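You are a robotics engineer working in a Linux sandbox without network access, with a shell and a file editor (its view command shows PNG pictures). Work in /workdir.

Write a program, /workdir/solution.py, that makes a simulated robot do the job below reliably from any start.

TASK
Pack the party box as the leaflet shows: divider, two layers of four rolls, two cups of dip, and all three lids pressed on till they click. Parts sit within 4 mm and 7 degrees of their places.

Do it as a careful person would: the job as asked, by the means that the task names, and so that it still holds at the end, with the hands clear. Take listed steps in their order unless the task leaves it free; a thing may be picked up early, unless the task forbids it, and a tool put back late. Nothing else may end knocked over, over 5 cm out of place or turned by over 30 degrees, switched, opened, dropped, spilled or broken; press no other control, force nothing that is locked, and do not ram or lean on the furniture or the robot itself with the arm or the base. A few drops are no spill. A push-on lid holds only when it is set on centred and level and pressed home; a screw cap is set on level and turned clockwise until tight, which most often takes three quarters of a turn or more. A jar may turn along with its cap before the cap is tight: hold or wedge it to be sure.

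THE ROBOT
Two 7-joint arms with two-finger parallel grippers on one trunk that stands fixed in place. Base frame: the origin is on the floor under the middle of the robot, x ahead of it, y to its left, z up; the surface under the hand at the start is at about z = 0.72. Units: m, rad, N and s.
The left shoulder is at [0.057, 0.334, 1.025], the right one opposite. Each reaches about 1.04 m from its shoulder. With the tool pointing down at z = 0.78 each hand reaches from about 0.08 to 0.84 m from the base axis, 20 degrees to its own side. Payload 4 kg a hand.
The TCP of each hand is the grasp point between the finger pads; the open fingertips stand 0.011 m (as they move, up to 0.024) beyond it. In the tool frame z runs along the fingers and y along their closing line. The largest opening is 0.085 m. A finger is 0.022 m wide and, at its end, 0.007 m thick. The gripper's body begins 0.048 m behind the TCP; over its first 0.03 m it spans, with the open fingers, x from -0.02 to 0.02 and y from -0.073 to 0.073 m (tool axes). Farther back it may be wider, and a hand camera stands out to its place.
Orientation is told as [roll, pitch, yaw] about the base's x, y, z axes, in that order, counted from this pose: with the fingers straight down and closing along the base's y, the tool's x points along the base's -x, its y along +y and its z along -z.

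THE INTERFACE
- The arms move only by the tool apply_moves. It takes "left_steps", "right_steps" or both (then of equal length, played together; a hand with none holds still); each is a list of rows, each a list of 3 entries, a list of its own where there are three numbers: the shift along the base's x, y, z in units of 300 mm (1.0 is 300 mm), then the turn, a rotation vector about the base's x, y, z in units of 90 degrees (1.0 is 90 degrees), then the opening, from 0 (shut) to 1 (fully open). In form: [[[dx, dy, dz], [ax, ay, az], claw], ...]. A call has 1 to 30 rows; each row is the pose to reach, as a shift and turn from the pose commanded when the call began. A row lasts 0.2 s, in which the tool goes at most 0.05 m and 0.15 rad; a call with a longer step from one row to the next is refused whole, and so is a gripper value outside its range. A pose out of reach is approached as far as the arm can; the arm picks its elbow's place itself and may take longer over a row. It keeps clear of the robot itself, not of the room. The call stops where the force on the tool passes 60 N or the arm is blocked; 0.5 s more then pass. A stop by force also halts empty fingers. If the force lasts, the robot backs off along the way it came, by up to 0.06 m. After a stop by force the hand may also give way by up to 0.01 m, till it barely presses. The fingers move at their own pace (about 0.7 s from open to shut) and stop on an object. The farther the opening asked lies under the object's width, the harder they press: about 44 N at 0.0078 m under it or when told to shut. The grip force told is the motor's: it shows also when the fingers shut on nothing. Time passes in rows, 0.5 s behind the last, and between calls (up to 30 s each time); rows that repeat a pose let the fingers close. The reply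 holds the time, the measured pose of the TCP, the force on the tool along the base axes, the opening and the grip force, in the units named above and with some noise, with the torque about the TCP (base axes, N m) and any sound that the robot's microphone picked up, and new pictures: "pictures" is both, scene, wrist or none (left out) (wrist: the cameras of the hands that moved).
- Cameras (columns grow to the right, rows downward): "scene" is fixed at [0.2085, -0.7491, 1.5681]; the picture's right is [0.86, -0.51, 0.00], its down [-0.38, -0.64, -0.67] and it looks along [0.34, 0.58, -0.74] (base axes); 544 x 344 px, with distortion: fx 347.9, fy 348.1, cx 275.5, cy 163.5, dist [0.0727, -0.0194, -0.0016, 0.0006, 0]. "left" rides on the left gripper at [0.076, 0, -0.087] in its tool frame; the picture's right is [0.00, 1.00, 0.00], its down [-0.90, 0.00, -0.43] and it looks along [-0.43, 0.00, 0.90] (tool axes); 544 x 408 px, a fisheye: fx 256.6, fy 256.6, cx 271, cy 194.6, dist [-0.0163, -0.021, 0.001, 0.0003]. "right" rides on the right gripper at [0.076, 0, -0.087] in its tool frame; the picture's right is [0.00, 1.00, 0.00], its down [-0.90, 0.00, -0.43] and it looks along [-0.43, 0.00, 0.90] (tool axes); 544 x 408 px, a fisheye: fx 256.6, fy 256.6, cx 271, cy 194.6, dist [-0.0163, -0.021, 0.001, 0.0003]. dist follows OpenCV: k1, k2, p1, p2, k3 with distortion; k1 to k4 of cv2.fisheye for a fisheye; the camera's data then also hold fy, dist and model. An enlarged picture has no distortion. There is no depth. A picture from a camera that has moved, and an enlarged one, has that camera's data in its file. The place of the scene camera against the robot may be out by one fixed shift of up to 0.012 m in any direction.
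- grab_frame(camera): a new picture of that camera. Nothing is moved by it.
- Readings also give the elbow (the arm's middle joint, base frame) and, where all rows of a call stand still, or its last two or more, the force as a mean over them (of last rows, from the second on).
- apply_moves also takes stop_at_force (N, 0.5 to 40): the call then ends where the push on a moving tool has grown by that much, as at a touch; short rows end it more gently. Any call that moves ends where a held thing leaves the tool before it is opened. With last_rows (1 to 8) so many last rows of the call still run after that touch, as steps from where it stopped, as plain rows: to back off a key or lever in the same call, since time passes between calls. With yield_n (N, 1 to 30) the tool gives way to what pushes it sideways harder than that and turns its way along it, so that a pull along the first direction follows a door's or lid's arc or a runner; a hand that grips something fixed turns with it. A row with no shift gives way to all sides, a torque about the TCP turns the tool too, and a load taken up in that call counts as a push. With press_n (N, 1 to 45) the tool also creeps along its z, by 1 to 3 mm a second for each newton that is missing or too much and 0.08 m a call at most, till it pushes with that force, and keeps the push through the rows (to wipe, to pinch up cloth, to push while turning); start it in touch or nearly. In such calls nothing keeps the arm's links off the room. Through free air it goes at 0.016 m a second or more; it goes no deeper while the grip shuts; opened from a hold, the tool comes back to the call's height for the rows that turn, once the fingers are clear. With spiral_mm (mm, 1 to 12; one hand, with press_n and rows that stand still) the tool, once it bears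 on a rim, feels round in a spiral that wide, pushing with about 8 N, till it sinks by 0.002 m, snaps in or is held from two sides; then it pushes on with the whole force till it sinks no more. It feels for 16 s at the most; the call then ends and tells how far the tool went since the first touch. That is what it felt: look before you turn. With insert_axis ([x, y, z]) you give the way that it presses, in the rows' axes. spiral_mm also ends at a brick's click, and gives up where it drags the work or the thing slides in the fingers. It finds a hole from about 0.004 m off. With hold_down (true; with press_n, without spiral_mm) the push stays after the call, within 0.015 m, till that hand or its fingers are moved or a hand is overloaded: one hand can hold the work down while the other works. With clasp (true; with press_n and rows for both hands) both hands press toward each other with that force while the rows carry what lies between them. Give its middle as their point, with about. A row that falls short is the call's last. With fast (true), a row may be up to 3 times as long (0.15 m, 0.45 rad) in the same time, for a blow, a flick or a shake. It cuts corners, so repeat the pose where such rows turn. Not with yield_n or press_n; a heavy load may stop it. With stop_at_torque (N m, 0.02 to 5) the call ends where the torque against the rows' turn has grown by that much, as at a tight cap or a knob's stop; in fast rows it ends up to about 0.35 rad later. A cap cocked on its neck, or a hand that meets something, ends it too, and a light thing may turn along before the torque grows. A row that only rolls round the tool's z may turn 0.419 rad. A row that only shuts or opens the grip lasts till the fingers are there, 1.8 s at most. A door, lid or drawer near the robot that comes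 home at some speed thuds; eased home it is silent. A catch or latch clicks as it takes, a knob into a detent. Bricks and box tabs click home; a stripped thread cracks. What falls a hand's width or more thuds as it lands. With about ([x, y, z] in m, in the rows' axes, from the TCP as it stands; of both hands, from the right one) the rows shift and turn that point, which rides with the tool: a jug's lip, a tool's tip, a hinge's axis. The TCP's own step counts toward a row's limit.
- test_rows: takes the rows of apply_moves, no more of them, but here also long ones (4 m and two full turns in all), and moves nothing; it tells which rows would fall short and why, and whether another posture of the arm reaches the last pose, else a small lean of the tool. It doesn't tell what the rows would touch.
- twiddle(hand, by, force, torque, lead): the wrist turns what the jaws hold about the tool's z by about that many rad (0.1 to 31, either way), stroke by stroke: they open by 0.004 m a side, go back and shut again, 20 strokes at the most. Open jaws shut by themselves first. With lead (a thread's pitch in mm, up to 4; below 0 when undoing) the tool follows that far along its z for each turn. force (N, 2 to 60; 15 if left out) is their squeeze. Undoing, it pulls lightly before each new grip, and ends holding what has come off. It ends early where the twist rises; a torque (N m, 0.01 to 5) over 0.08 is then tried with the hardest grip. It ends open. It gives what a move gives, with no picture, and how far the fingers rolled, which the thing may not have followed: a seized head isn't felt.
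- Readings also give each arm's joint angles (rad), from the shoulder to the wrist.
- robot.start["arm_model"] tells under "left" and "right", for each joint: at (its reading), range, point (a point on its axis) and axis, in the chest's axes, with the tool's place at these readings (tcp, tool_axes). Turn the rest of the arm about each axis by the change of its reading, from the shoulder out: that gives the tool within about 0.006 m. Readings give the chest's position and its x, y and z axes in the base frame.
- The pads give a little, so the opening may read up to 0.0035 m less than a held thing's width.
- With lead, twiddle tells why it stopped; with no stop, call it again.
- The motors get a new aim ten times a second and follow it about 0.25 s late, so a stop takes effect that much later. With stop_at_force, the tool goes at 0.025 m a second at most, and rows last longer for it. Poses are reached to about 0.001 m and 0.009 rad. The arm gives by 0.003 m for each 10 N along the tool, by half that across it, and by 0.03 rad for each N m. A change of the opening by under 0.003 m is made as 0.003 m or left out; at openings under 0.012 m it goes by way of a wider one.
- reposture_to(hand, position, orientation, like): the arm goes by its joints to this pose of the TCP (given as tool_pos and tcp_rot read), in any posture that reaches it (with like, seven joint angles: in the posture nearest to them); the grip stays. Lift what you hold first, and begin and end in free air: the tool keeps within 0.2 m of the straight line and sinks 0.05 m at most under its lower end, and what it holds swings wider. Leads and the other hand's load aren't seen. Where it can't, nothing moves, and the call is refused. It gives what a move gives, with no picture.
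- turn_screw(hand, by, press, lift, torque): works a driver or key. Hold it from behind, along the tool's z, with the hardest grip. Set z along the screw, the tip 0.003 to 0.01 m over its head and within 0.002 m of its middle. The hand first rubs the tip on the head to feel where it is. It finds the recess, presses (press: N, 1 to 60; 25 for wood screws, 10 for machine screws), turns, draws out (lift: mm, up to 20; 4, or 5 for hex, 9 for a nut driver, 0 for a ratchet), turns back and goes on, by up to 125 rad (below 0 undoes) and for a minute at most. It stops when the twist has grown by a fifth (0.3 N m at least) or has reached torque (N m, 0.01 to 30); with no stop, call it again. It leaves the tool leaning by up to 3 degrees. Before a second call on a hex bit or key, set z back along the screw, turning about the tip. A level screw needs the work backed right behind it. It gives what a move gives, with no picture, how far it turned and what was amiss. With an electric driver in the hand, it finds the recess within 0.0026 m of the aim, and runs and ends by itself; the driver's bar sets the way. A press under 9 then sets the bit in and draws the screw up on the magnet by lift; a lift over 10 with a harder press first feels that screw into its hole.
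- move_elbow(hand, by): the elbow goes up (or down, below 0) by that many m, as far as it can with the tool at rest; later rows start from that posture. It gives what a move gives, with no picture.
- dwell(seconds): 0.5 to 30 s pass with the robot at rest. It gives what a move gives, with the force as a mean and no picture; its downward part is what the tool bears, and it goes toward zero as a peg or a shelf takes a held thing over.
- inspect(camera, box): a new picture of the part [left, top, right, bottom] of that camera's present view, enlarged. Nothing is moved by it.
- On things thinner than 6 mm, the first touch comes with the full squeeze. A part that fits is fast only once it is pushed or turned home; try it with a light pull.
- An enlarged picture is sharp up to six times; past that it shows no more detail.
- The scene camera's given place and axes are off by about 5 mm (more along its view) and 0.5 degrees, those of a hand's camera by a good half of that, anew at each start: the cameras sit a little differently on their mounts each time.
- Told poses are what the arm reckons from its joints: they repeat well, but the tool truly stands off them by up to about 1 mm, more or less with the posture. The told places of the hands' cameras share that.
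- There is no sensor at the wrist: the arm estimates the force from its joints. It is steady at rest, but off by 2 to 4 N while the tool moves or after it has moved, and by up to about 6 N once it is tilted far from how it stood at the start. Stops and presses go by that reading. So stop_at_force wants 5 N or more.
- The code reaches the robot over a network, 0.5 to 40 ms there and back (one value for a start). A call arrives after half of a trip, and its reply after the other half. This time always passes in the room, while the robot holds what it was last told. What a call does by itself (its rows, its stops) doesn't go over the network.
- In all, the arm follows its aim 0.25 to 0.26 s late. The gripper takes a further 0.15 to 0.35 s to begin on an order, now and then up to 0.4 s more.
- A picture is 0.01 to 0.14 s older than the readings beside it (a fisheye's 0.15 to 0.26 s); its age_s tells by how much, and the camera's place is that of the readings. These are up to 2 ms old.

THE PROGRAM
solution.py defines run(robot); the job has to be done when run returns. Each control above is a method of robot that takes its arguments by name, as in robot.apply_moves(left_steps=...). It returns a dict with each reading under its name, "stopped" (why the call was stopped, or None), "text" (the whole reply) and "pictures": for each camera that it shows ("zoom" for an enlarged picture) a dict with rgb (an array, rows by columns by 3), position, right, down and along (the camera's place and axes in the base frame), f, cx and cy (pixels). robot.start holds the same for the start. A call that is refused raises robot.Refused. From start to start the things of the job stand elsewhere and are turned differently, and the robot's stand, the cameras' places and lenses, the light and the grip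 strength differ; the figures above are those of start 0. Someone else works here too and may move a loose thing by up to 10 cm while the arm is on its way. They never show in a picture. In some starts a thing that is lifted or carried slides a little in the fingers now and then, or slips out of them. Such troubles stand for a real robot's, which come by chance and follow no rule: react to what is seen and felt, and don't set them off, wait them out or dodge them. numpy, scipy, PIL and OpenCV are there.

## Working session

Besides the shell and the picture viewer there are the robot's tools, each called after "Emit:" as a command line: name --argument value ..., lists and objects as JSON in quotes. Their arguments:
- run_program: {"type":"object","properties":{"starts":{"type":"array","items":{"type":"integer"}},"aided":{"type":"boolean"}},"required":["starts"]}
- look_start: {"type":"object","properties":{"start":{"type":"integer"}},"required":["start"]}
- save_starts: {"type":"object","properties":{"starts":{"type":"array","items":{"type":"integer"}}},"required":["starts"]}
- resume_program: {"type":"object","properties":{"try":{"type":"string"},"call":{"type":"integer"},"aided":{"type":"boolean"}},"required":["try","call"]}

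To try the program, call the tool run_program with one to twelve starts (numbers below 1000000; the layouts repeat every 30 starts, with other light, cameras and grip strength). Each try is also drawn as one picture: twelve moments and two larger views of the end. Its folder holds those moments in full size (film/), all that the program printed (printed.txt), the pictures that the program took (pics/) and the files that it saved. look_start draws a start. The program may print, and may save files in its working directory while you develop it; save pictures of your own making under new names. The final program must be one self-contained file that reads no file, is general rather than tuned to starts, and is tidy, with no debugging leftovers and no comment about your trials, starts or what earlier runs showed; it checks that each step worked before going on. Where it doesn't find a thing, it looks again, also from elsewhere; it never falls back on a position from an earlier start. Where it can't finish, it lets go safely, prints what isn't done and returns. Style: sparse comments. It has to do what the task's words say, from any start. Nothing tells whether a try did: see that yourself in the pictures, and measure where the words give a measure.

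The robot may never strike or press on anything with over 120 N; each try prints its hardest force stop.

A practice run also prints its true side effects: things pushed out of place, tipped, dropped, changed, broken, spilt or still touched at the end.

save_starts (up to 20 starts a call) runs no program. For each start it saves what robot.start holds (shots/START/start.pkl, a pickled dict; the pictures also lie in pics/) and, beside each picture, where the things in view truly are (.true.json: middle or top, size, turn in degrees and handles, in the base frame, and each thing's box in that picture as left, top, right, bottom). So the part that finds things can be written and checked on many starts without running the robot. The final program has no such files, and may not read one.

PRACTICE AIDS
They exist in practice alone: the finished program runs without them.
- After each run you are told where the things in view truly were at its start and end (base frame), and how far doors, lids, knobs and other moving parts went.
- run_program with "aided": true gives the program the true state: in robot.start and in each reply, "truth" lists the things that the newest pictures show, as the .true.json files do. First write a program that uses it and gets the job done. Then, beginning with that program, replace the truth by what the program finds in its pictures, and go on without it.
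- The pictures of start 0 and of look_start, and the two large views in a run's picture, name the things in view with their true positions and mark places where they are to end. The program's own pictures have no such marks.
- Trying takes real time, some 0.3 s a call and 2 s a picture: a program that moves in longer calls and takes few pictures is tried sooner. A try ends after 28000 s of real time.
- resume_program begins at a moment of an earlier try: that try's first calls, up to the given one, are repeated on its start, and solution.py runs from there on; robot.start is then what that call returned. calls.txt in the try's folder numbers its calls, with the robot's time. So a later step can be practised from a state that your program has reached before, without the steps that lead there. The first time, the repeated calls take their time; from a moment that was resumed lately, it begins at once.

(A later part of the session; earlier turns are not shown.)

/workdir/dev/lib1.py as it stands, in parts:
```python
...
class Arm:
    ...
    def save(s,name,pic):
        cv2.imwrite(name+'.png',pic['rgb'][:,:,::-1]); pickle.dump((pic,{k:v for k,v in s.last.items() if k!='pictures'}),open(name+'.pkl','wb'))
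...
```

```bash
cd /workdir; cat dev/src/2fit.py dev/src/3shapes.py
```

```text
# An outline has a row for each edge point: place, outward and lengthwise direction, and kind.
# The kind is the width of a bright line, or one of these:
FADES, EITHER = 0.0, -1.0

def line(a, b, outward, width=0.0, step=3 * MM):
    a, b = np.array(a, float), np.array(b, float)
    t = np.linspace(0, 1, max(int(np.linalg.norm(b - a) / step) + 2, 5))[:, None]
    return np.c_[a + t * (b - a), np.tile(np.r_[outward, unit(b - a), width], (len(t), 1))]


def rectangle(length, breadth, z, width=0.0, corner=8 * MM):
    a, b = length / 2, breadth / 2
    sides = [line((corner - a, s * b, z), (a - corner, s * b, z), s * Y, width) for s in (-1, 1)]
    return np.vstack(sides + [line((s * a, corner - b, z), (s * a, b - corner, z), s * X, width) for s in (-1, 1)])


def circle(radius, z, width=0.0, count=72):
    out = np.array([heading(a) for a in np.arange(count) * 2 * np.pi / count])
    return np.c_[radius * out + z * Z, out, np.cross(Z, out), np.full(count, width)]


def bound(rings, eye, pick):
    """The outermost or innermost of several (radius, height) rings, as seen from the eye."""
    circles = np.array([circle(radius, z) for radius, z in rings])
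    spans = [(radius * eye[2] - z * (circles[0, :, 3:6] @ eye)) / (eye[2] - z) for radius, z in rings]
    return circles[pick(spans, axis=0), np.arange(circles.shape[1])]


def block(size, eye, step=3 * MM):
    """The silhouette of a block, as seen from the eye."""
    half = np.array(size) / 2
    centre, edges = -half[2] * Z, []
    for i, along in enumerate(np.eye(3)):
        for signs in ((1, 1), (1, -1), (-1, 1), (-1, -1)):
            corner = np.insert(signs, i, 0)
            if (corner * (eye - centre) > half).sum() == 1:
                middle, run = centre + corner * half, along * max(half[i] - 2 * MM, 0.2 * MM)
                outward = unit(np.cross(along, middle - eye))
                outward *= np.sign(outward @ (middle - centre))
                edges.append(line(middle - run, middle + run, outward, step=min(step, np.linalg.norm(run) / 7)))
    return np.vstack(edges)


def trace(view, image, points, outward, along, widths, reach):
    """How far out each edge is found from where it is expected, and how strong it is."""
    pixel = view.pixel(points)
    d, reach = pixel / 3, max(reach, 1.2 * pixel)
    margin = max(widths.max(), 0) / 2 + 4 * pixel
    offsets = np.arange(-int((reach + margin) / d), int((reach + margin) / d) + 1) * d
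    spread = np.linspace(-1.2 * MM, 1.2 * MM, 5)
    grid = (points[:, None, None] + outward[:, None, None] * offsets[:, None, None]
            + along[:, None, None] * spread[:, None])
    slope = gaussian_filter1d(view.sample(image, grid).mean(2), 2.0, axis=1, order=1) * 3
    near = slope[:, np.abs(offsets) <= reach]
    slope[(widths == EITHER) & (near.max(1) > -near.min(1))] *= -1
    n, k = np.arange(len(points))[:, None], np.arange(len(offsets))
    half = np.where(widths > 0, np.maximum(np.round(widths / 2 / d), 3), 0).astype(int)[:, None]
    falls = np.maximum(-slope[n, np.clip(k + half, 0, k[-1])], 0)
    rises = np.maximum(slope[n, np.clip(k - half, 0, k[-1])], 0)
    strength = np.where(half > 0, np.sqrt(rises * falls), falls) * (np.abs(offsets) <= reach)
    best = strength.argmax(1)[:, None]

    def peak(curve, near):
        window = np.clip(near + np.arange(-2, 3), 1, k[-1] - 1)
        i = np.take_along_axis(window, curve[n, window].argmax(1)[:, None], 1)
        a, b, c = curve[n, i - 1], curve[n, i], curve[n, i + 1]
        return (offsets[i] + d * np.clip((a - c) / np.minimum(2 * (a - 2 * b + c), -1e-9), -1, 1))[:, 0]

    outer = peak(-slope, best + half)
    return np.where(widths > 0, (outer + peak(slope, best - half)) / 2, outer), strength[n, best][:, 0]


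def fit(views, shape, pose, free='xya', reaches=(4, 2, 1.2, 0.8), mount=None):
    """Moves an outline onto the edges in the views; a given camera mount is refined in place with it.

    `free` names what may change, in the thing's own axes: x, y, z, a (yaw), r (roll), p (pitch).
    The pose tells what share of the edges is shown, and as its score what share of those was met.
    """
    first, index = pose, [i for i, name in enumerate('xyzrpa') if name in free]
    images = [shape.tone(view.rgb) for view in views]

    def posed(x):
        change = np.zeros(6)
        change[index] = x[:len(index)]
        shift, turn = turned(pose.yaw).apply(change.reshape(2, 3))
        if mount is not None:
            mount[:] = x[len(index):]
            for view in views:
                view.mount(mount)
        return Pose(pose.at + shift, pose.yaw + turn[2], pose.lean + level(turn, 0))

    for reach in reaches:
        found, expected, total = [], 0, 0
        for view, image in zip(views, images):
            edges = shape.outline(pose.local(view.eye))
            total += len(edges)
            edges = edges[view.sees(pose(edges[:, :3]))]
            expected += len(edges)
            if len(edges) < 8:
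                continue
            points, outward, along = pose(edges[:, :3]), pose.rot.apply(edges[:, 3:6]), pose.rot.apply(edges[:, 6:9])
            offset, strength = trace(view, image, points, outward, along, edges[:, 9], reach * MM)
            points = points + outward * offset[:, None]
            uv = view.project(points)
            normal = (view.project(points + along * MM) - uv)[:, ::-1] * (1, -1)
            normal /= ((view.project(points + outward * MM) - uv) * normal).sum(1, keepdims=True) + 1e-9
            normal /= shape.slack + shape.blur * view.pixel(points) / MM
            keep = strength > shape.contrast
            found.append((view, edges[keep, :3], uv[keep], normal[keep]))
        if sum(len(f[1]) for f in found) < 12:
            return pose.moved(0)

        def misses(x):
            trial = posed(x)
            gaps = [((view.project(trial(p)) - uv) * normal).sum(1) for view, p, uv, normal in found]
            return np.concatenate(gaps + [0.08 * (x - start) / MM])

        start = np.r_[np.zeros(len(index)), mount if mount is not None else []]
        result = least_squares(misses, start, loss='cauchy', f_scale=max(0.5, reach / 3), x_scale=MM, max_nfev=25)
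        pose = posed(result.x)
    pose.misses = result.fun[:-len(start)]
    pose.score, pose.shown = (np.abs(pose.misses) < shape.near).sum() / expected, expected / total
    if shape.stand_in and pose.score < 0.8:
        return max(pose, fit(views, shape.stand_in, first, free, reaches), key=lambda pose: pose.score)
    return pose


def search(view, shape, centre, radius, count):
    """Likely places of a shape that lies level near `centre`, by matching edge directions on a map of the view."""
    step = 1.5 * MM
    n = cv2.getOptimalDFTSize(int(2 * (radius + shape.size) / step))
    ticks = (np.arange(n) - n // 2) * step
    edges = shape.outline(10 * Z)
    plane = edges[:, 2].max()
    edges = edges[edges[:, 2] > plane - 2 * MM]
    grid = centre + np.stack([*np.meshgrid(ticks, ticks, indexing='ij'), np.full((n, n), plane)], -1)
    image = view.sample(shape.tone(view.rgb), grid).astype(np.float32)
    gx, gy = np.gradient(cv2.GaussianBlur(image, None, 0.7))
    field = (gx + 1j * gy) ** 2 / (gx ** 2 + gy ** 2 + shape.faint ** 2) * view.sees(grid)
    spectrum = fft2((gaussian_filter(field.real, 1.0) + 1j * gaussian_filter(field.imag, 1.0)).astype(np.complex64))
    yaws = np.arange(0, np.pi, 2.5 * DEG) if 'a' in shape.free else [0.0]
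    maps = []
    for yaw in yaws:
        place, outward = ((edges[:, i] + 1j * edges[:, i + 1]) * np.exp(1j * yaw) for i in (0, 3))
        kernel = np.zeros((n, n), np.complex64)
        np.add.at(kernel, tuple(np.round(a / step).astype(int) for a in (place.real, place.imag)), outward ** 2)
        maps.append(ifft2(spectrum * np.conj(fft2(kernel))).real / len(edges))
    match, which = np.max(maps, 0), np.argmax(maps, 0)
    match[np.linalg.norm(grid - centre, axis=-1) > radius] = 0
    peaks = np.argwhere((match == maximum_filter(match, 9)) & (match > 0.12))
    peaks = sorted(map(tuple, peaks), key=lambda at: -match[at])[:count]
    return [Pose(grid[at] - plane * Z, yaws[which[at]]) for at in peaks]


def detect(view, shape, centre, radius, count=10, guesses=()):
    """All such things near `centre`, the best fit first. Large ones also show their height."""
    free = shape.free + 'z' * (shape.size > 0.08)
    guesses = [*guesses, *search(view, shape, centre, radius, count)]
    found = [fit([view], shape, guess, free, (4, 2, 1.2)) for guess in guesses]
    kept = []
    for pose in sorted(found, key=lambda pose: -pose.merit):
        alone = all(apart(pose.at, other.at) > shape.spacing for other in kept)
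        if alone and abs(pose.at[2] - centre[2]) < 15 * MM and shape.is_at(view, pose):
            kept.append(pose)
    return kept


def confirmed(view, shape, pose):
    """Whether the thing is there. A middling fit may be a partial match, so it has to be the best one around."""
    if not shape.is_at(view, pose):
        return False
    rivals = [pose] if pose.score > 0.9 else detect(view, shape, pose.at, 0.11, 6, [pose])
    return any(apart(other.at, pose.at) < 4 * MM for other in rivals)


# From higher up, the edges of a small thing blur into one.
AFAR = 0.27


def paleness(rgb):
    return rgb[..., 1:].mean(-1)


def log_paleness(rgb):
    return 100 * np.log(paleness(rgb) + 20)


def yellowness(rgb):
    return rgb[..., 1] - rgb[..., 2]


def yellow_share(rgb):
    return 200 * yellowness(rgb) / (rgb[..., 1] + rgb[..., 2] + 20)


def solid(x, y, depth):
    return [(np.array([-x, -y, -depth]) * MM, np.array([x, y, 0]) * MM)]


class Shape:
    """A kind of thing. Its origin is the middle of its top, and the fingers close along its y."""
    tone = staticmethod(paleness)
    contrast, faint, sure = 2.0, 4.0, 0.6
    slack, blur, near, spacing = 0.25, 0.4, 1.0, 45 * MM
    free, loose, stand_in = 'xya', 'xyzarp', None

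    @classmethod
    def is_at(cls, view, pose):
        return pose.score > cls.sure and pose.shown > 0.3 and cls.tinted(view, pose)

    @staticmethod
    def tinted(view, pose):
        return True


class Box(Shape):
    """Its x points to the rolls' end."""
    name, height, size = 'box', 58 * MM, 0.125
    near, spacing, slot, ribs = 1.6, 0.11, -35 * MM, -14 * MM

    @staticmethod
    def outline(eye):
        return rectangle(203.2 * MM, 123.2 * MM, 0, 2 * MM)

    @classmethod
    def ribbed(cls, view, pose):
        """How much the ribs of the divider's slot stand out where this pose would have them."""
        points = pose([(cls.slot + u * MM, s * v * MM, cls.ribs) for s in (-1, 1) for v in (55.5, 57, 58.5)
                       for u in (-7, -3, 0, 3, 7)])
        tones = view.sample(paleness(view.rgb), points).reshape(-1, 5)
        lines = np.minimum(tones[:, 1] - tones[:, 0], tones[:, 3] - tones[:, 4])
        return np.clip(lines, -15, 15) @ view.sees(points).reshape(-1, 5).all(1)


class Yellow(Shape):
    tone = staticmethod(yellowness)

    @staticmethod
    def tinted(view, pose):
        red, green, blue = view.colour(pose(line(-25 * MM * X, 25 * MM * X, Y)[:, :3] - MM * Z))
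        return min(red, green) > 1.35 * blue


class Divider(Yellow):
    name, height, size, bulk = 'divider', 54 * MM, 0.065, solid(59, 2, 54)
    contrast, faint, blur, sure, loose = 2.5, 6.0, 1.0, 0.75, 'xyr'
    depth, width, openings = 20 * MM, 3 * MM, (30, 10, 0)

    @staticmethod
    def outline(eye):
        return block((118 * MM, 3 * MM, 54 * MM), eye)


class HeldDivider(Divider):
    """The fingers shade it and hide all but one end; they also set its yaw."""
    tone = staticmethod(yellow_share)

    @staticmethod
    def outline(eye):
        edges = block((118 * MM, 3 * MM, 54 * MM), eye, 1.5 * MM)
        return edges[edges[:, 0] < -20 * MM]


class Liner(Shape):
    name, height, size, bulk = 'liner', 26 * MM, 0.09, solid(57, 63.5, 26)
    contrast, spacing = 0.8, 0.11
    depth, width, openings = 16 * MM, 3 * MM, (25, 10, 0)

    @staticmethod
    def outline(eye):
        walls = [((-54, y, 1), (54, y, 1), Y) for y in (-62, 0, 62)]
        ribs = [((-42, y, -13), (42, y, -13), Y) for y in (-31, 31)]
        bars = [((x, s * 6, -13), (x, s * 54, -13), X) for x in (-47.5, 47.5) for s in (-1, 1)]
        return np.vstack([line(np.array(a) * MM, np.array(b) * MM, out, 3 * MM) for a, b, out in walls + ribs + bars])


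class Roll(Yellow):
    """Its origin is its middle. The jaws close to less than a millimetre under its width, or they would crush it."""
    name, height, size, bulk = 'roll', 10 * MM, 0.05, solid(42, 11, 10)
    radius, straight, axis = 9 * MM, 32.8 * MM, 1.2 * MM * Z
    contrast, faint, sure, loose = 1.5, 5.0, 0.8, 'xya'
    slack, blur, spacing = 1.0, 0.6, 18 * MM
    depth, width, openings = 8.8 * MM, 20 * MM, (34, 26, 20.2)

    @classmethod
    def outline(cls, eye):
        eye = eye - cls.axis
        toward, edges = unit(eye * (0, 1, 1)), []
        near, across = min(cls.radius / np.hypot(eye[1], eye[2]), 1), np.cross(X, toward)
        for s in (-1, 1):
            out = near * toward + s * np.sqrt(1 - near ** 2) * across
            edges.append(line(out * cls.radius - 30 * MM * X, out * cls.radius + 30 * MM * X, out, step=4 * MM))
            ray = unit(eye - s * cls.straight * X)
            end = unit(s * X - s * ray[0] * ray)
            for angle in np.linspace(-45, 45, 10) * DEG:
                out = end * np.cos(angle) + across * np.sin(angle)
                edges.append(np.r_[s * cls.straight * X + out * cls.radius, out, np.cross(ray, out), FADES][None])
        return np.vstack(edges) + np.r_[cls.axis, np.zeros(7)]


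class Cup(Shape):
    name, height, size, bulk, radius = 'cup', 36 * MM, 0.03, solid(23, 23, 36), 25.75 * MM
    blur, free, loose = 0.9, 'xy', 'xyz'
    depth, width, openings = 12 * MM, 49.5 * MM, (64, 54, 46)

    @classmethod
    def outline(cls, eye):
        if eye[2] > AFAR:
            return circle(25.2 * MM, -MM, 2 * MM)
        rim = bound([(cls.radius, 0), (cls.radius, -3.8 * MM)], eye, np.argmax)
        dip = bound([(24.55 * MM, 0), (23.9 * MM, -7.3 * MM)], eye, np.argmin)
        dip[:, 3:6] *= -1
        return np.vstack([rim, dip])

    @staticmethod
    def tinted(view, pose):
        return view.colour(pose(circle(14 * MM, -7 * MM)[:, :3]))[0] > 0.42


class HeldCup(Cup):
    """A cup gives a little in the grip."""

    @classmethod
    def outline(cls, eye):
        edges = Cup.outline(eye)
        edges[:, 1] *= 0.98
        return edges


class CupLid(Shape):
    name, height, size, bulk, radius = 'cup lid', 9 * MM, 0.03, solid(26, 26, 9), 28.2 * MM
    contrast, slack, free, loose = 0.7, 0.6, 'xy', 'xyzrp'
    depth, width, openings = 7.8 * MM, 56 * MM, (64, 59, 53.5)

    @classmethod
    def outline(cls, eye):
        if eye[2] > AFAR:
            return bound([(cls.radius, 0), (cls.radius, -cls.height)], eye, np.argmax)
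        skirt = circle(cls.radius, -cls.height, EITHER)
        shown = ((eye - skirt[:, :3]) * skirt[:, 3:6]).sum(1) > 0
        return np.vstack([circle(cls.radius, 0, EITHER), skirt[shown]])

    @staticmethod
    def tinted(view, pose):
        return np.ptp(view.colour(pose(circle(12 * MM, 0)[:, :3]))) < 0.12


class FineLid(CupLid):
    """For measuring it in the hand and on its cup."""
    slack = 0.25


class GlaringLid(Shape):
    """The box lid's silhouette, which shows even where glare washes out the bright line of its skirt."""
    tone = staticmethod(log_paleness)

    @staticmethod
    def outline(eye):
        return rectangle(213.4 * MM, 133.4 * MM, -15.5 * MM, FADES, 12 * MM)


class BoxLid(Shape):
    """Its top is that of its blue handle."""
    name, height, size, bulk, home = 'box lid', 25 * MM, 0.125, solid(28, 7, 16), 17.5 * MM
    contrast, slack, spacing = 1.2, 0.5, 0.11
    loose, stand_in = 'xyza', GlaringLid
    depth, width, openings = 14 * MM, 14 * MM, (36, 18, 0)

    @staticmethod
    def outline(eye):
        return rectangle(211 * MM, 131 * MM, -23.3 * MM, 2.4 * MM, 12 * MM)

    @staticmethod
    def tinted(view, pose):
        red, _, blue = view.colour(pose(line(-20 * MM * X, 20 * MM * X, Y)[:, :3]))
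        return blue > 1.6 * red


class ShutBox(GlaringLid):
    @staticmethod
    def outline(eye):
        return GlaringLid.outline(eye) + np.r_[(BoxLid.home + MM) * Z, np.zeros(7)]


IN_HAND = {Divider: HeldDivider, Cup: HeldCup, CupLid: FineLid}
```

```bash
cd /workdir/runs/077_start257; python -c "
from PIL import Image
import os
fs=['053','056','067','070','082','084']
ims=[Image.open(f'pics/{f}_right.png') for f in fs]
W=Image.new('RGB',(544*3,408*2))
for i,im in enumerate(ims): W.paste(im,((i%3)*544,(i//3)*408))
W.save('/tmp/m257.png')
"; ls film; cd /workdir; grep -l "SLIP" runs/*/log.txt | wc -l; grep -h "SLIP" runs/*/log.txt | awk '{print $2,$3}' | sort | uniq -c | sort -rn | head -30; grep -h -i "slipped from" runs/*/printed.txt | sort | uniq -c
```

```text
00_0s.png
01_19s.png
02_33s.png
03_44s.png
04_58s.png
05_73s.png
06_88s.png
07_99s.png
08_112s.png
09_128s.png
10_146s.png
11_163s.png
53
     83 SLIP roll
     31 SLIP liner
     29 SLIP cup
      9 SLIP divider
      2 SLIP box
      2 The divider slipped from the hand.
      5 The liner slipped from the hand.
```

View /tmp/m257.png

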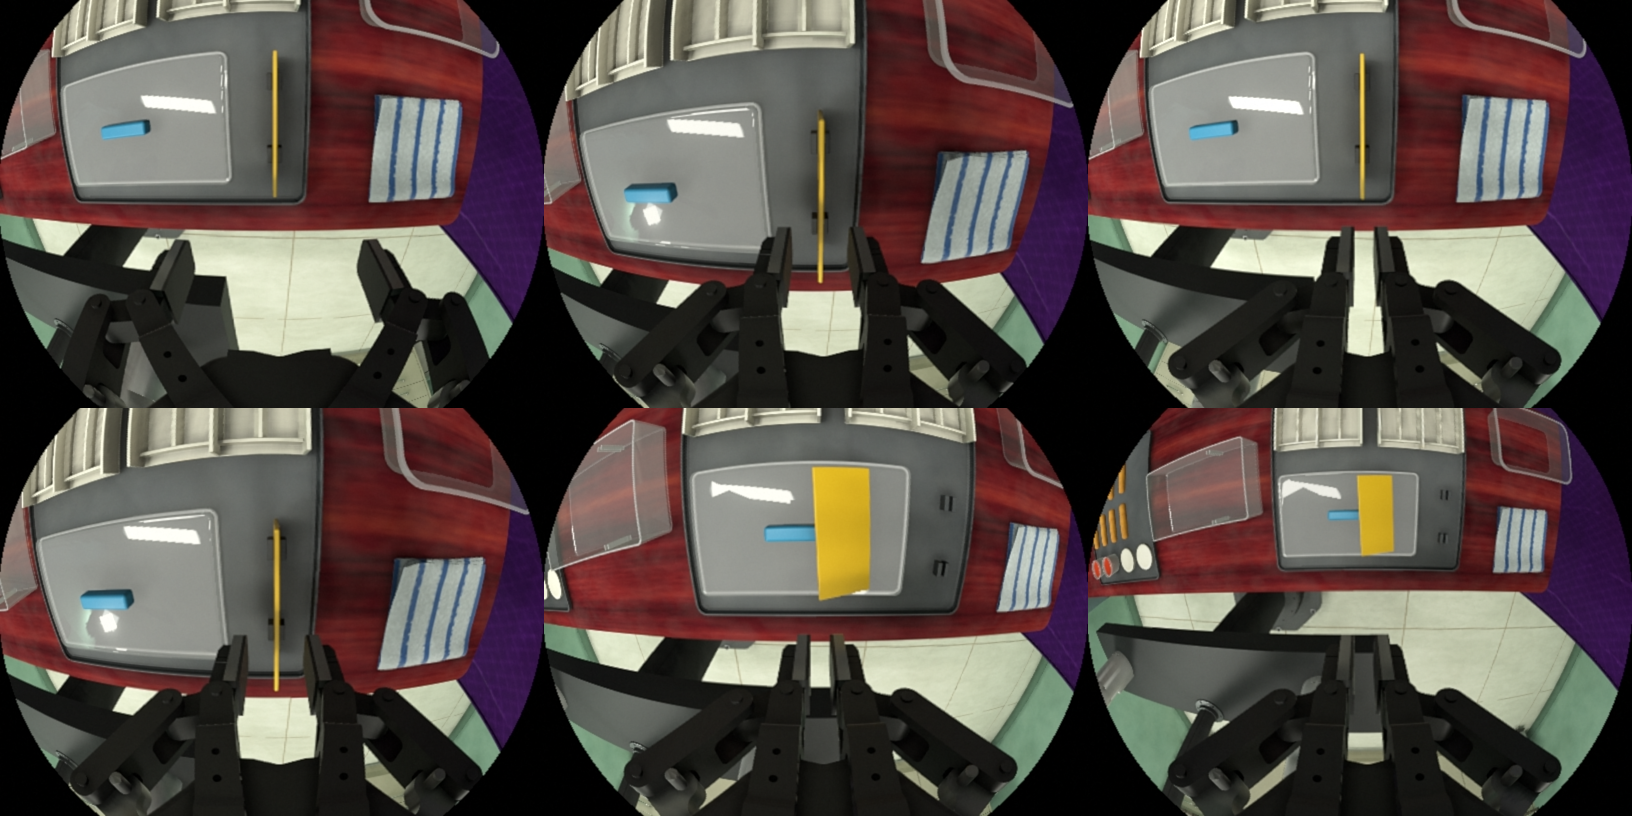

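```bash
cd /workdir; grep -H "SLIP" runs/*/log.txt | grep True | sed 's/runs\///; s/\/log.txt//' | cut -c1-120; echo; ls -d runs/*/ | wc -l; grep -l "slipped from" runs/*/printed.txt; echo; for d in runs/07[2-7]*; do n=$(wc -l < $d/calls.txt); echo -n "$(basename $d):$n "; done
```

```text
036_start3:024 SLIP liner [ 0.4624 -0.3329  0.8365] True
039_start3:074 SLIP roll [ 0.3387 -0.131   0.8856] True
039_start5:085 SLIP cup [ 0.4615 -0.3001  0.8491] True
039_start7:057 SLIP roll [ 0.4708 -0.0851  0.8843] True
040_start2:051 SLIP roll [0.4043 0.115  0.8323] True 267.1
040_start2:097 SLIP roll [0.5143 0.0112 0.8331] True 494.6
040_start2:143 SLIP roll [0.5202 0.1302 0.8323] True 713.4
040_start5:049 SLIP roll [0.3848 0.1113 0.8716] True 257.8
040_start5:122 SLIP roll [ 0.5234 -0.0869  0.8323] True 612.3
040_start5:147 SLIP roll [ 0.5236 -0.0302  0.832 ] True 726.7
040_start5:217 SLIP roll [ 0.408  -0.0761  0.8323] True 1056.4
040_start6:050 SLIP roll [ 0.4529 -0.0903  0.8318] True 255.7
040_start6:139 SLIP roll [0.4171 0.1124 0.8726] True 651.6
048_start102:017 SLIP divider [ 0.3041 -0.5861  0.8537] True
051_start16:017 SLIP divider [ 0.4044 -0.5885  0.8123] True
051_start17:017 SLIP divider [ 0.4065 -0.5357  0.8121] True
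051_start17:026 SLIP liner [ 0.57   -0.4937  0.7855] True
051_start17:037 SLIP roll [0.5285 0.0345 0.8317] True
051_start17:045 SLIP roll [0.4626 0.0436 0.8317] True
051_start17:055 SLIP roll [ 0.4679 -0.0531  0.8322] True
051_start18:017 SLIP divider [ 0.3945 -0.5752  0.8116] True
051_start18:026 SLIP liner [ 0.568  -0.3919  0.7855] True
051_start18:037 SLIP roll [ 0.5337 -0.014   0.8316] True
051_start18:046 SLIP roll [0.471  0.0114 0.8323] True
052_start18:033 SLIP roll [0.5411 0.0036 0.8312] True
052_start18:037 SLIP roll [ 0.4853 -0.1311  0.8119] True
052_start18:042 SLIP roll [ 0.5089 -0.0835  0.8319] True
052_start18:079 SLIP roll [ 0.4852 -0.1936  0.812 ] True
052_start18:085 SLIP roll [ 0.4852 -0.1932  0.8124] True
052_start18:091 SLIP roll [ 0.4847 -0.1949  0.8129] True
052_start18:099 SLIP roll [ 0.4852 -0.1937  0.8123] True
052_start18:105 SLIP roll [ 0.486  -0.1945  0.8139] True
052_start18:111 SLIP roll [ 0.4852 -0.1952  0.8148] True
052_start21:035 SLIP roll [ 0.5169 -0.0177  0.832 ] True
052_start21:038 SLIP roll [ 0.459  -0.1457  0.8115] True
052_start21:043 SLIP roll [ 0.4868 -0.0786  0.8315] True
052_start21:047 SLIP roll [ 0.4589 -0.1452  0.8129] True
052_start21:055 SLIP roll [ 0.4588 -0.2079  0.8127] True
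052_start21:090 SLIP roll [ 0.4564 -0.2037  0.8132] True
052_start21:129 SLIP cup [ 0.4117 -0.1916  0.8847] True
052_start21:141 SLIP cup lid [0.3589 0.016  0.7746] True
052_start21:159 SLIP cup lid [ 0.4125 -0.191   0.885 ] True
052_start21:178 SLIP box lid [ 0.405  -0.4363  0.7896] True
054_start53:047 SLIP liner [ 0.6172 -0.4448  0.8277] True
054_start55:047 SLIP liner [ 0.6182 -0.4443  0.828 ] True
056_start71:024 SLIP liner [ 0.5227 -0.3884  0.8277] True
056_start79:017 SLIP divider [ 0.3037 -0.5864  0.8538] True
060_start84:024 SLIP liner [ 0.5168 -0.3451  0.8277] True
061_start93:017 SLIP divider [ 0.3061 -0.5296  0.8536] True
061_start94:017 SLIP divider [ 0.4538 -0.5859  0.8542] True
061_start94:053 SLIP liner [ 0.6176 -0.3944  0.8252] True
062_start95:027 SLIP liner [ 0.4912 -0.5808  0.8299] True
075_start234:017 SLIP liner [ 0.5173 -0.3448  0.8275] True

266
runs/072_start234/printed.txt
runs/075_start234/printed.txt
runs/077_start248/printed.txt
runs/077_start257/printed.txt

072_start224:582 072_start225:650 072_start226:670 072_start227:524 072_start228:568 072_start229:624 072_start230:651 072_start231:633 072_start232:690 072_start233:584 072_start234:627 072_start235:621 073_start133:287 073_start134:325 073_start224:291 073_start227:370 074_start214:122 074_start230:118 074_start231:118 074_start233:121 074_start234:165 075_start214:88 075_start215:85 075_start231:84 075_start233:85 075_start234:106 075_start91:85 076_start236:653 076_start237:622 076_start238:612 076_start239:735 076_start240:731 076_start241:671 076_start242:581 076_start243:625 076_start244:645 076_start245:544 076_start246:620 076_start247:624 077_start248:581 077_start249:648 077_start250:617 077_start251:562 077_start252:574 077_start253:562 077_start254:580 077_start255:651 077_start256:601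 077_start257:88 077_start258:650 077_start259:560 
```

```bash
cd /workdir; cat dev/build.sh; cat dev/tidy.py; cat /tmp/e.py; ls dev dev/old; cat dev/off.py; cat dev/meas.py
```

```text
cd /workdir; cat dev/src/[1-4]*.py dev/dbg.py > solution.py; echo "$1" >> solution.py
cd /tmp && python - <<'P'
import runpy,builtins,dis,types
g=runpy.run_path('/workdir/solution.py')
def walk(c):
    for i in dis.get_instructions(c):
        if i.opname=='LOAD_GLOBAL' and i.argval not in g and not hasattr(builtins,i.argval): print('UNDEFINED',i.argval,c.co_name)
    for k in c.co_consts:
        if isinstance(k,types.CodeType): walk(k)
walk(compile(open('/workdir/solution.py').read(),'s','exec'))
P
import ast,glob,sys,builtins,dis,types,runpy
src=''.join(open(f).read() for f in sorted(glob.glob('/workdir/dev/src/[1-4]*.py')))
drop=set()
for n in ast.walk(ast.parse(src)):
    if isinstance(n,ast.Expr):
        v=n.value.body if isinstance(n.value,ast.IfExp) else n.value
        if isinstance(v,ast.Call) and getattr(v.func,'id','')=='log': drop|=set(range(n.lineno,n.end_lineno+1))
out=''.join(l for i,l in enumerate(src.splitlines(True),1) if i not in drop and '#dev' not in l)
code=compile(out,'s','exec'); path=sys.argv[1]; open(path,'w').write(out); g=runpy.run_path(path)
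def walk(c):
    I=list(dis.get_instructions(c))
    for i in I:
        if i.opname=='LOAD_GLOBAL' and i.argval not in g and not hasattr(builtins,i.argval): print('UNDEFINED',i.argval,c.co_name)
    used=set()
    for i in I:
        if 'LOAD_FAST' in i.opname or 'LOAD_DEREF' in i.opname or 'CLOSURE' in i.opname: used|=set(i.argval if isinstance(i.argval,tuple) else [i.argval])
    for v in c.co_varnames:
        if v not in used and v not in ('_','self','cls') and v not in c.co_cellvars: print('unused',v,'in',c.co_name,c.co_firstlineno)
    for k in c.co_consts:
        if isinstance(k,types.CodeType): walk(k)
walk(code)
import re
for n in set(re.findall(r'^\s*(?:def|class) (\w+)',out,re.M))|set(k for k in g if not k.startswith('__')):
    if len(re.findall(r'\b'+n+r'\b',out))<2: print('once',n)
print(len(out.splitlines()),'lines; longest',max(map(len,out.splitlines())),'; over 120:',sum(len(l)>120 for l in out.splitlines()))
def sub(f,a,b):
    s=open(f).read(); assert s.count(a)==1,(f,a,s.count(a)); open(f,'w').write(s.replace(a,b))
def between(f,a,b,new):
    s=open(f).read(); i=s.index(a); j=s.index(b,i+1) if b else len(s); open(f,'w').write(s[:i]+new+s[j:])
C,F,S,J=['/workdir/dev/src/'+n for n in ('1core.py','2fit.py','3shapes.py','4job.py')]
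dev:
build.sh
cal.py
cal2.py
dbg.py
exp_common.py
final.py
l.sh
lib0.py
lib1.py
m.py
meas.py
odd.sh
off.py
old
p.py
sheet.py
sheet_left0.png
sheet_left1.png
sheet_left2.png
sheet_right0.png
sheet_right1.png
sheet_right2.png
sheet_scene0.png
sheet_scene1.png
sheet_scene2.png
src
t1.py
t2.py
tidy.py
track.py
x005.npy
x006.npy
x_bl.py
x_gr.py
x_sp.py

dev/old:
solution_063.py
solution_065.py
solution_072.py
solution_076.py
src_063
src_065
src_072
src_076
src_ctx10a
src_ctx11a
src_ctx11b
src_ctx5a
src_ctx6a
src_ctx7a
src_ctx8a
src_ctx8b
src_ctx9a
src_ctx9b
src_v0
import pickle,glob,types,os,sys,time
src=''.join(open(f).read() for f in sorted(glob.glob('/workdir/dev/src/[1-4]*.py')))
exec(compile(src,'src','exec'),globals())
np.set_printoptions(suppress=True, linewidth=200)
Pose.__repr__ = lambda p: f'[{p.at[0]*1e3:.2f} {p.at[1]*1e3:.2f} {p.at[2]*1e3:.2f} a{p.yaw/DEG:.2f}' + (f' l{p.lean[0]/DEG:.1f},{p.lean[1]/DEG:.1f}' if p.tilt else '') + f' s{p.score:.2f}]'
def log(*a): pass
def path(run,n): return glob.glob(f'/workdir/runs/{run:03d}_*/{n:03d}[lr]*.pkl')[0]
def load(f,n=None,mount=None):
    if n is not None: f=path(f,n)
    d=pickle.load(open(f,'rb'))
    if 'tcp' in d: d.update(pos=d['tcp'],rot=(Rot.from_quat(d['tool'])*DOWN.inv()).as_quat(),width=d['opening'],load=None)
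    else: d['picture']['rgb']=cv2.imread(f[:-4]+'.png')[:,:,::-1]
    L=d['load']; held=L and Pose.of(L[1],Rot.from_quat(L[2]))
    a=types.SimpleNamespace(pos=d['pos'],rot=Rot.from_quat(d['rot']),width=d['width'],mount=d['mount'] if mount is None else mount,load=L and globals()[L[0]],carried=lambda:held)
    v=View(d['picture'],a); v.truth=d['truth']; v.name=os.path.basename(f)[:-4]; v.held=held; v.used=a.mount; return v
def things(v, name): return [t for t in v.truth if name in t['name']]
def draw(v,shape,pose,sc=1,im=None):
    if im is None: im=cv2.resize(v.picture['rgb'][:,:,::-1],None,fx=sc,fy=sc,interpolation=cv2.INTER_CUBIC)
    e=shape.outline(pose.local(v.eye)); p=pose(e[:,:3]); ok=v.sees(p)
    for (a,b),k in zip((v.project(p)+0.5)*sc-0.5,ok):
        if abs(a)+abs(b)<1e4: cv2.circle(im,(int(a*8),int(b*8)),7,(0,255,0) if k else (255,0,255),-1,cv2.LINE_AA,3)
    return im
def sheet(ims,cols=3,out='/workdir/pics/m.png',sc=1):
    ims=[cv2.resize(i,None,fx=sc,fy=sc,interpolation=cv2.INTER_AREA) for i in ims]
    H=max(i.shape[0] for i in ims);W=max(i.shape[1] for i in ims)
    ims=[np.pad(i,((0,H-i.shape[0]),(0,W-i.shape[1]),(0,0))) for i in ims]
    while len(ims)%cols: ims.append(ims[0]*0)
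    cv2.imwrite(out,np.vstack([np.hstack(ims[i:i+cols]) for i in range(0,len(ims),cols)]))
# lines: start | box x y yaw | kind x y z yaw ; ...
import sys,numpy as np
P={'d':[(-35,0)],'l':[(35,0)],'r':[(u,0) for u in (-11.5,19.5,50.5,81.5)],'c':[(-68.5,-29),(-68.5,29)],'k':[(-68.5,-29),(-68.5,29)],'b':[(0,0)]}
for line in sys.stdin:
    if not line.strip(): continue
    s,b,rest=line.split('|'); bx,by,ba=map(float,b.split()); a=np.radians(ba+180); R=np.array([[np.cos(a),np.sin(a)],[-np.sin(a),np.cos(a)]])
    out={}
    for it in rest.split(';'):
        k,*n=it.split(); x,y,z,yaw=map(float,n); uv=R@[x-bx,y-by]
        e=min(np.hypot(*(uv-p)) for p in P[k]); t=abs((yaw-ba+45)%90-45) if k in 'dlrb' else 0
        o=out.setdefault(k,[0,0,0]); o[0]=max(o[0],e); o[1]=max(o[1],t); o[2]+=1
    print(s,' '.join(f'{k}x{o[2]} {o[0]:.1f}mm/{o[1]:.0f}' for k,o in out.items()))
```

```bash
cd /workdir; cat dev/dbg.py; cat dev/l.sh; cat runs/077_start257/pics/082_right.json | cut -c1-900; sed -n 1,30p runs/075_start234/log.txt | cut -c1-200
```

```text
import pickle, sys
np.set_printoptions(suppress=True, linewidth=200)
Pose.__repr__ = lambda p: f'[{p.at[0]*1e3:.1f} {p.at[1]*1e3:.1f} {p.at[2]*1e3:.1f} a{p.yaw/DEG:.1f}' + (f' l{p.lean[0]/DEG:.1f},{p.lean[1]/DEG:.1f}' if p.tilt else '') + f' s{p.score:.2f}]'
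_n, _last, _chk = [0], [None], [None]
_log = open('log.txt', 'w')
def log(*a):
    print(f'{_n[0]:03d}', *a, file=_log, flush=True, end=' ' if a[0] == 'CHECK' and _last[0] else '\n')
    if a[0] == 'CHECK' and _last[0]: _chk[0] = a[2] * MM; truth(_last[0], a[1])
def truth(t, name):
    b = [x for x in t if x['name'] == 'party box']
    if not b: return print(file=_log)
    box = Pose(level(b[0]['centre'], RIM), (b[0]['yaw'] + 180) * DEG); out = []
    for x in t:
        c = box.local(np.array(x['centre']))
        if (name in x['name']) and (name != 'roll' or apart(c, _chk[0]) < 0.016) and abs(c[0]) < 0.11 and abs(c[1]) < 0.07: out.append(f"({c[0]*1e3:.0f} {c[1]*1e3:.0f} {c[2]*1e3:.0f} a{wrap(x['yaw']*DEG-box.yaw, np.pi/2)/DEG:.0f} t{x['tilt']})")
    print('true', *out, file=_log, flush=True)
def keep(view, arm, tag):
    _n[0] += 1; name = f'{_n[0]:03d}{tag}_{sys._getframe(2).f_code.co_name if sys._getframe(2).f_code.co_name != "look" else sys._getframe(3).f_code.co_name}'
    pic = dict(view.picture); ok, png = cv2.imencode('.png', pic.pop('rgb')[:, :, ::-1]); open(name + '.png', 'wb').write(png.tobytes())
    pickle.dump(dict(picture=pic, pos=arm.pos, rot=arm.rot.as_quat(), width=arm.width, mount=arm.mount.copy(), truth=_last[0],
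                     load=arm.load and (arm.load.__name__, arm.carried().at, arm.carried().rot.as_quat())), open(name + '.pkl', 'wb'))
def _view(self):
    o = self.robot.grab_frame(camera=self.side); v = View(o['pictures'][self.side], self); _last[0] = o.get('truth'); keep(v, self, self.side[0]); return v
Arm.view = _view
_zoom = Arm.zoom
def _z(self, wide, points):
    v = _zoom(self, wide, points); keep(v, self, self.side[0] + 'z'); return v
Arm.zoom = _z
SKIP = ()
def skip(name): return any(name.startswith(s) for s in SKIP)
# l.sh [run] [width]: log(s) of the last or given run
cd /workdir; r=${1:-$(ls runs | tail -1 | cut -c1-3)}; for d in runs/${r}_*; do echo "## $d"; cut -c1-${2:-200} $d/log.txt; done
{"position": [0.4404, -0.4055, 0.9682], "right": [0.0036, -1.0, -0.0018], "down": [-0.9034, -0.0039, 0.4287], "along": [-0.4287, 0.0001, -0.9034], "f": 256.6, "cx": 271.0, "cy": 194.6, "fy": 256.6, "dist": [-0.0163, -0.021, 0.001, 0.0003], "model": "fisheye", "age_s": 0.235}
000 == finding the box 0.0
000   elbow left 25 [ 0.672  0.215  0.778  1.562 -0.152  1.424 -3.021] None
000 posture left [ 0.672  0.215  0.778  1.562 -0.152  1.424 -3.021] [0.1381 0.277  1.4348]
000 posture left [-0.131 -0.194  0.003  1.506 -0.089  1.136  0.14 ] [-0.0208  0.325   1.438 ] [-0.14 -0.19  0.    1.51 -0.1   1.14  0.15] None
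000   elbow right 15 [ 0.164  0.503 -0.342  1.344  0.168  1.321  2.634] None
000 posture right [ 0.164  0.503 -0.342  1.344  0.168  1.321  2.634] [ 0.2589 -0.3029  1.3941]
000 posture right [ 0.251  0.15   0.042  1.649 -0.005  1.346 -0.209] [ 0.123  -0.3191  1.441 ] [ 0.21  0.15 -0.    1.65  0.    1.34 -0.21] None
001 sighted box 1 [[426.9 -149.2 776.4 a89.8 s1.00]]
007 mount right [ 0.  -0.3 -5. ] [ 0.16  0.06 -0.05] [429.7 -150.2 782.0 a89.8 s1.00] [1. 1. 1. 1. 1. 1.]
007 ribs [[90, 90, 90, 90, 90, 90], [-7, -7, -3, -3, -7, -3]]
008   elbow left 17 [ 0.81   0.717 -0.367  1.023  0.241  1.436 -1.126] None
009   elbow left 20 [ 0.716  0.735 -0.34   1.25   0.248  1.199  0.159] None
013 mount left [ 1.9 -1.6 -2.4] [-0.19 -0.34 -0.24] [428.9 -152.3 782.0 a89.8 s1.00] [1.   1.   1.   0.99 1.   1.  ]
013 ribs [[90, 90, 90, 90, 90, 90], [-1, -1, -5, -1, -5, -5]]
013 == liner 1 48.1
013 sighted liner 0 []
015 sighted liner 2 [[518.0 -344.7 749.1 a0.1 s0.93], [518.0 -494.9 749.3 a0.0 s0.76]]
015   elbow right 13 [ 0.956  0.552 -0.372  1.119  0.445  1.435 -1.316] None
017   top 0.2
017 near liner [517.6 -345.2 750.0 a179.9 s0.95] [0.  0.3 0.9] pitch 0
017 grip 0.0027 20.0 0.7582 [-2.   0.   0.7]
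017 STOP stopped in row 4 (right hand): the held thing left the tool; the commanded pose is now the measured one
017 SLIP liner [ 0.5173 -0.3448  0.8275] True
019   top -0.2
019 near liner [517.9 -345.6 750.0 a179.9 s0.94] [ 0.  -0.3  0. ] pitch 0
019 grip 0.0027 20.5 0.7584 [-0.2 -0.5 -0.1]
021 lowered -0.2 [-1.9  0.1  4.4] False
022 CHECK liner [ 36.1   0.4 -32.7] [-0.3 -0.1 -0.1] 0.95 true (36 0 -45 a0 t0)
022 == liner 2 134.4
024 sighted liner 1 [[518.2 -494.6 749.7 a-0.0 s0.95]]
```

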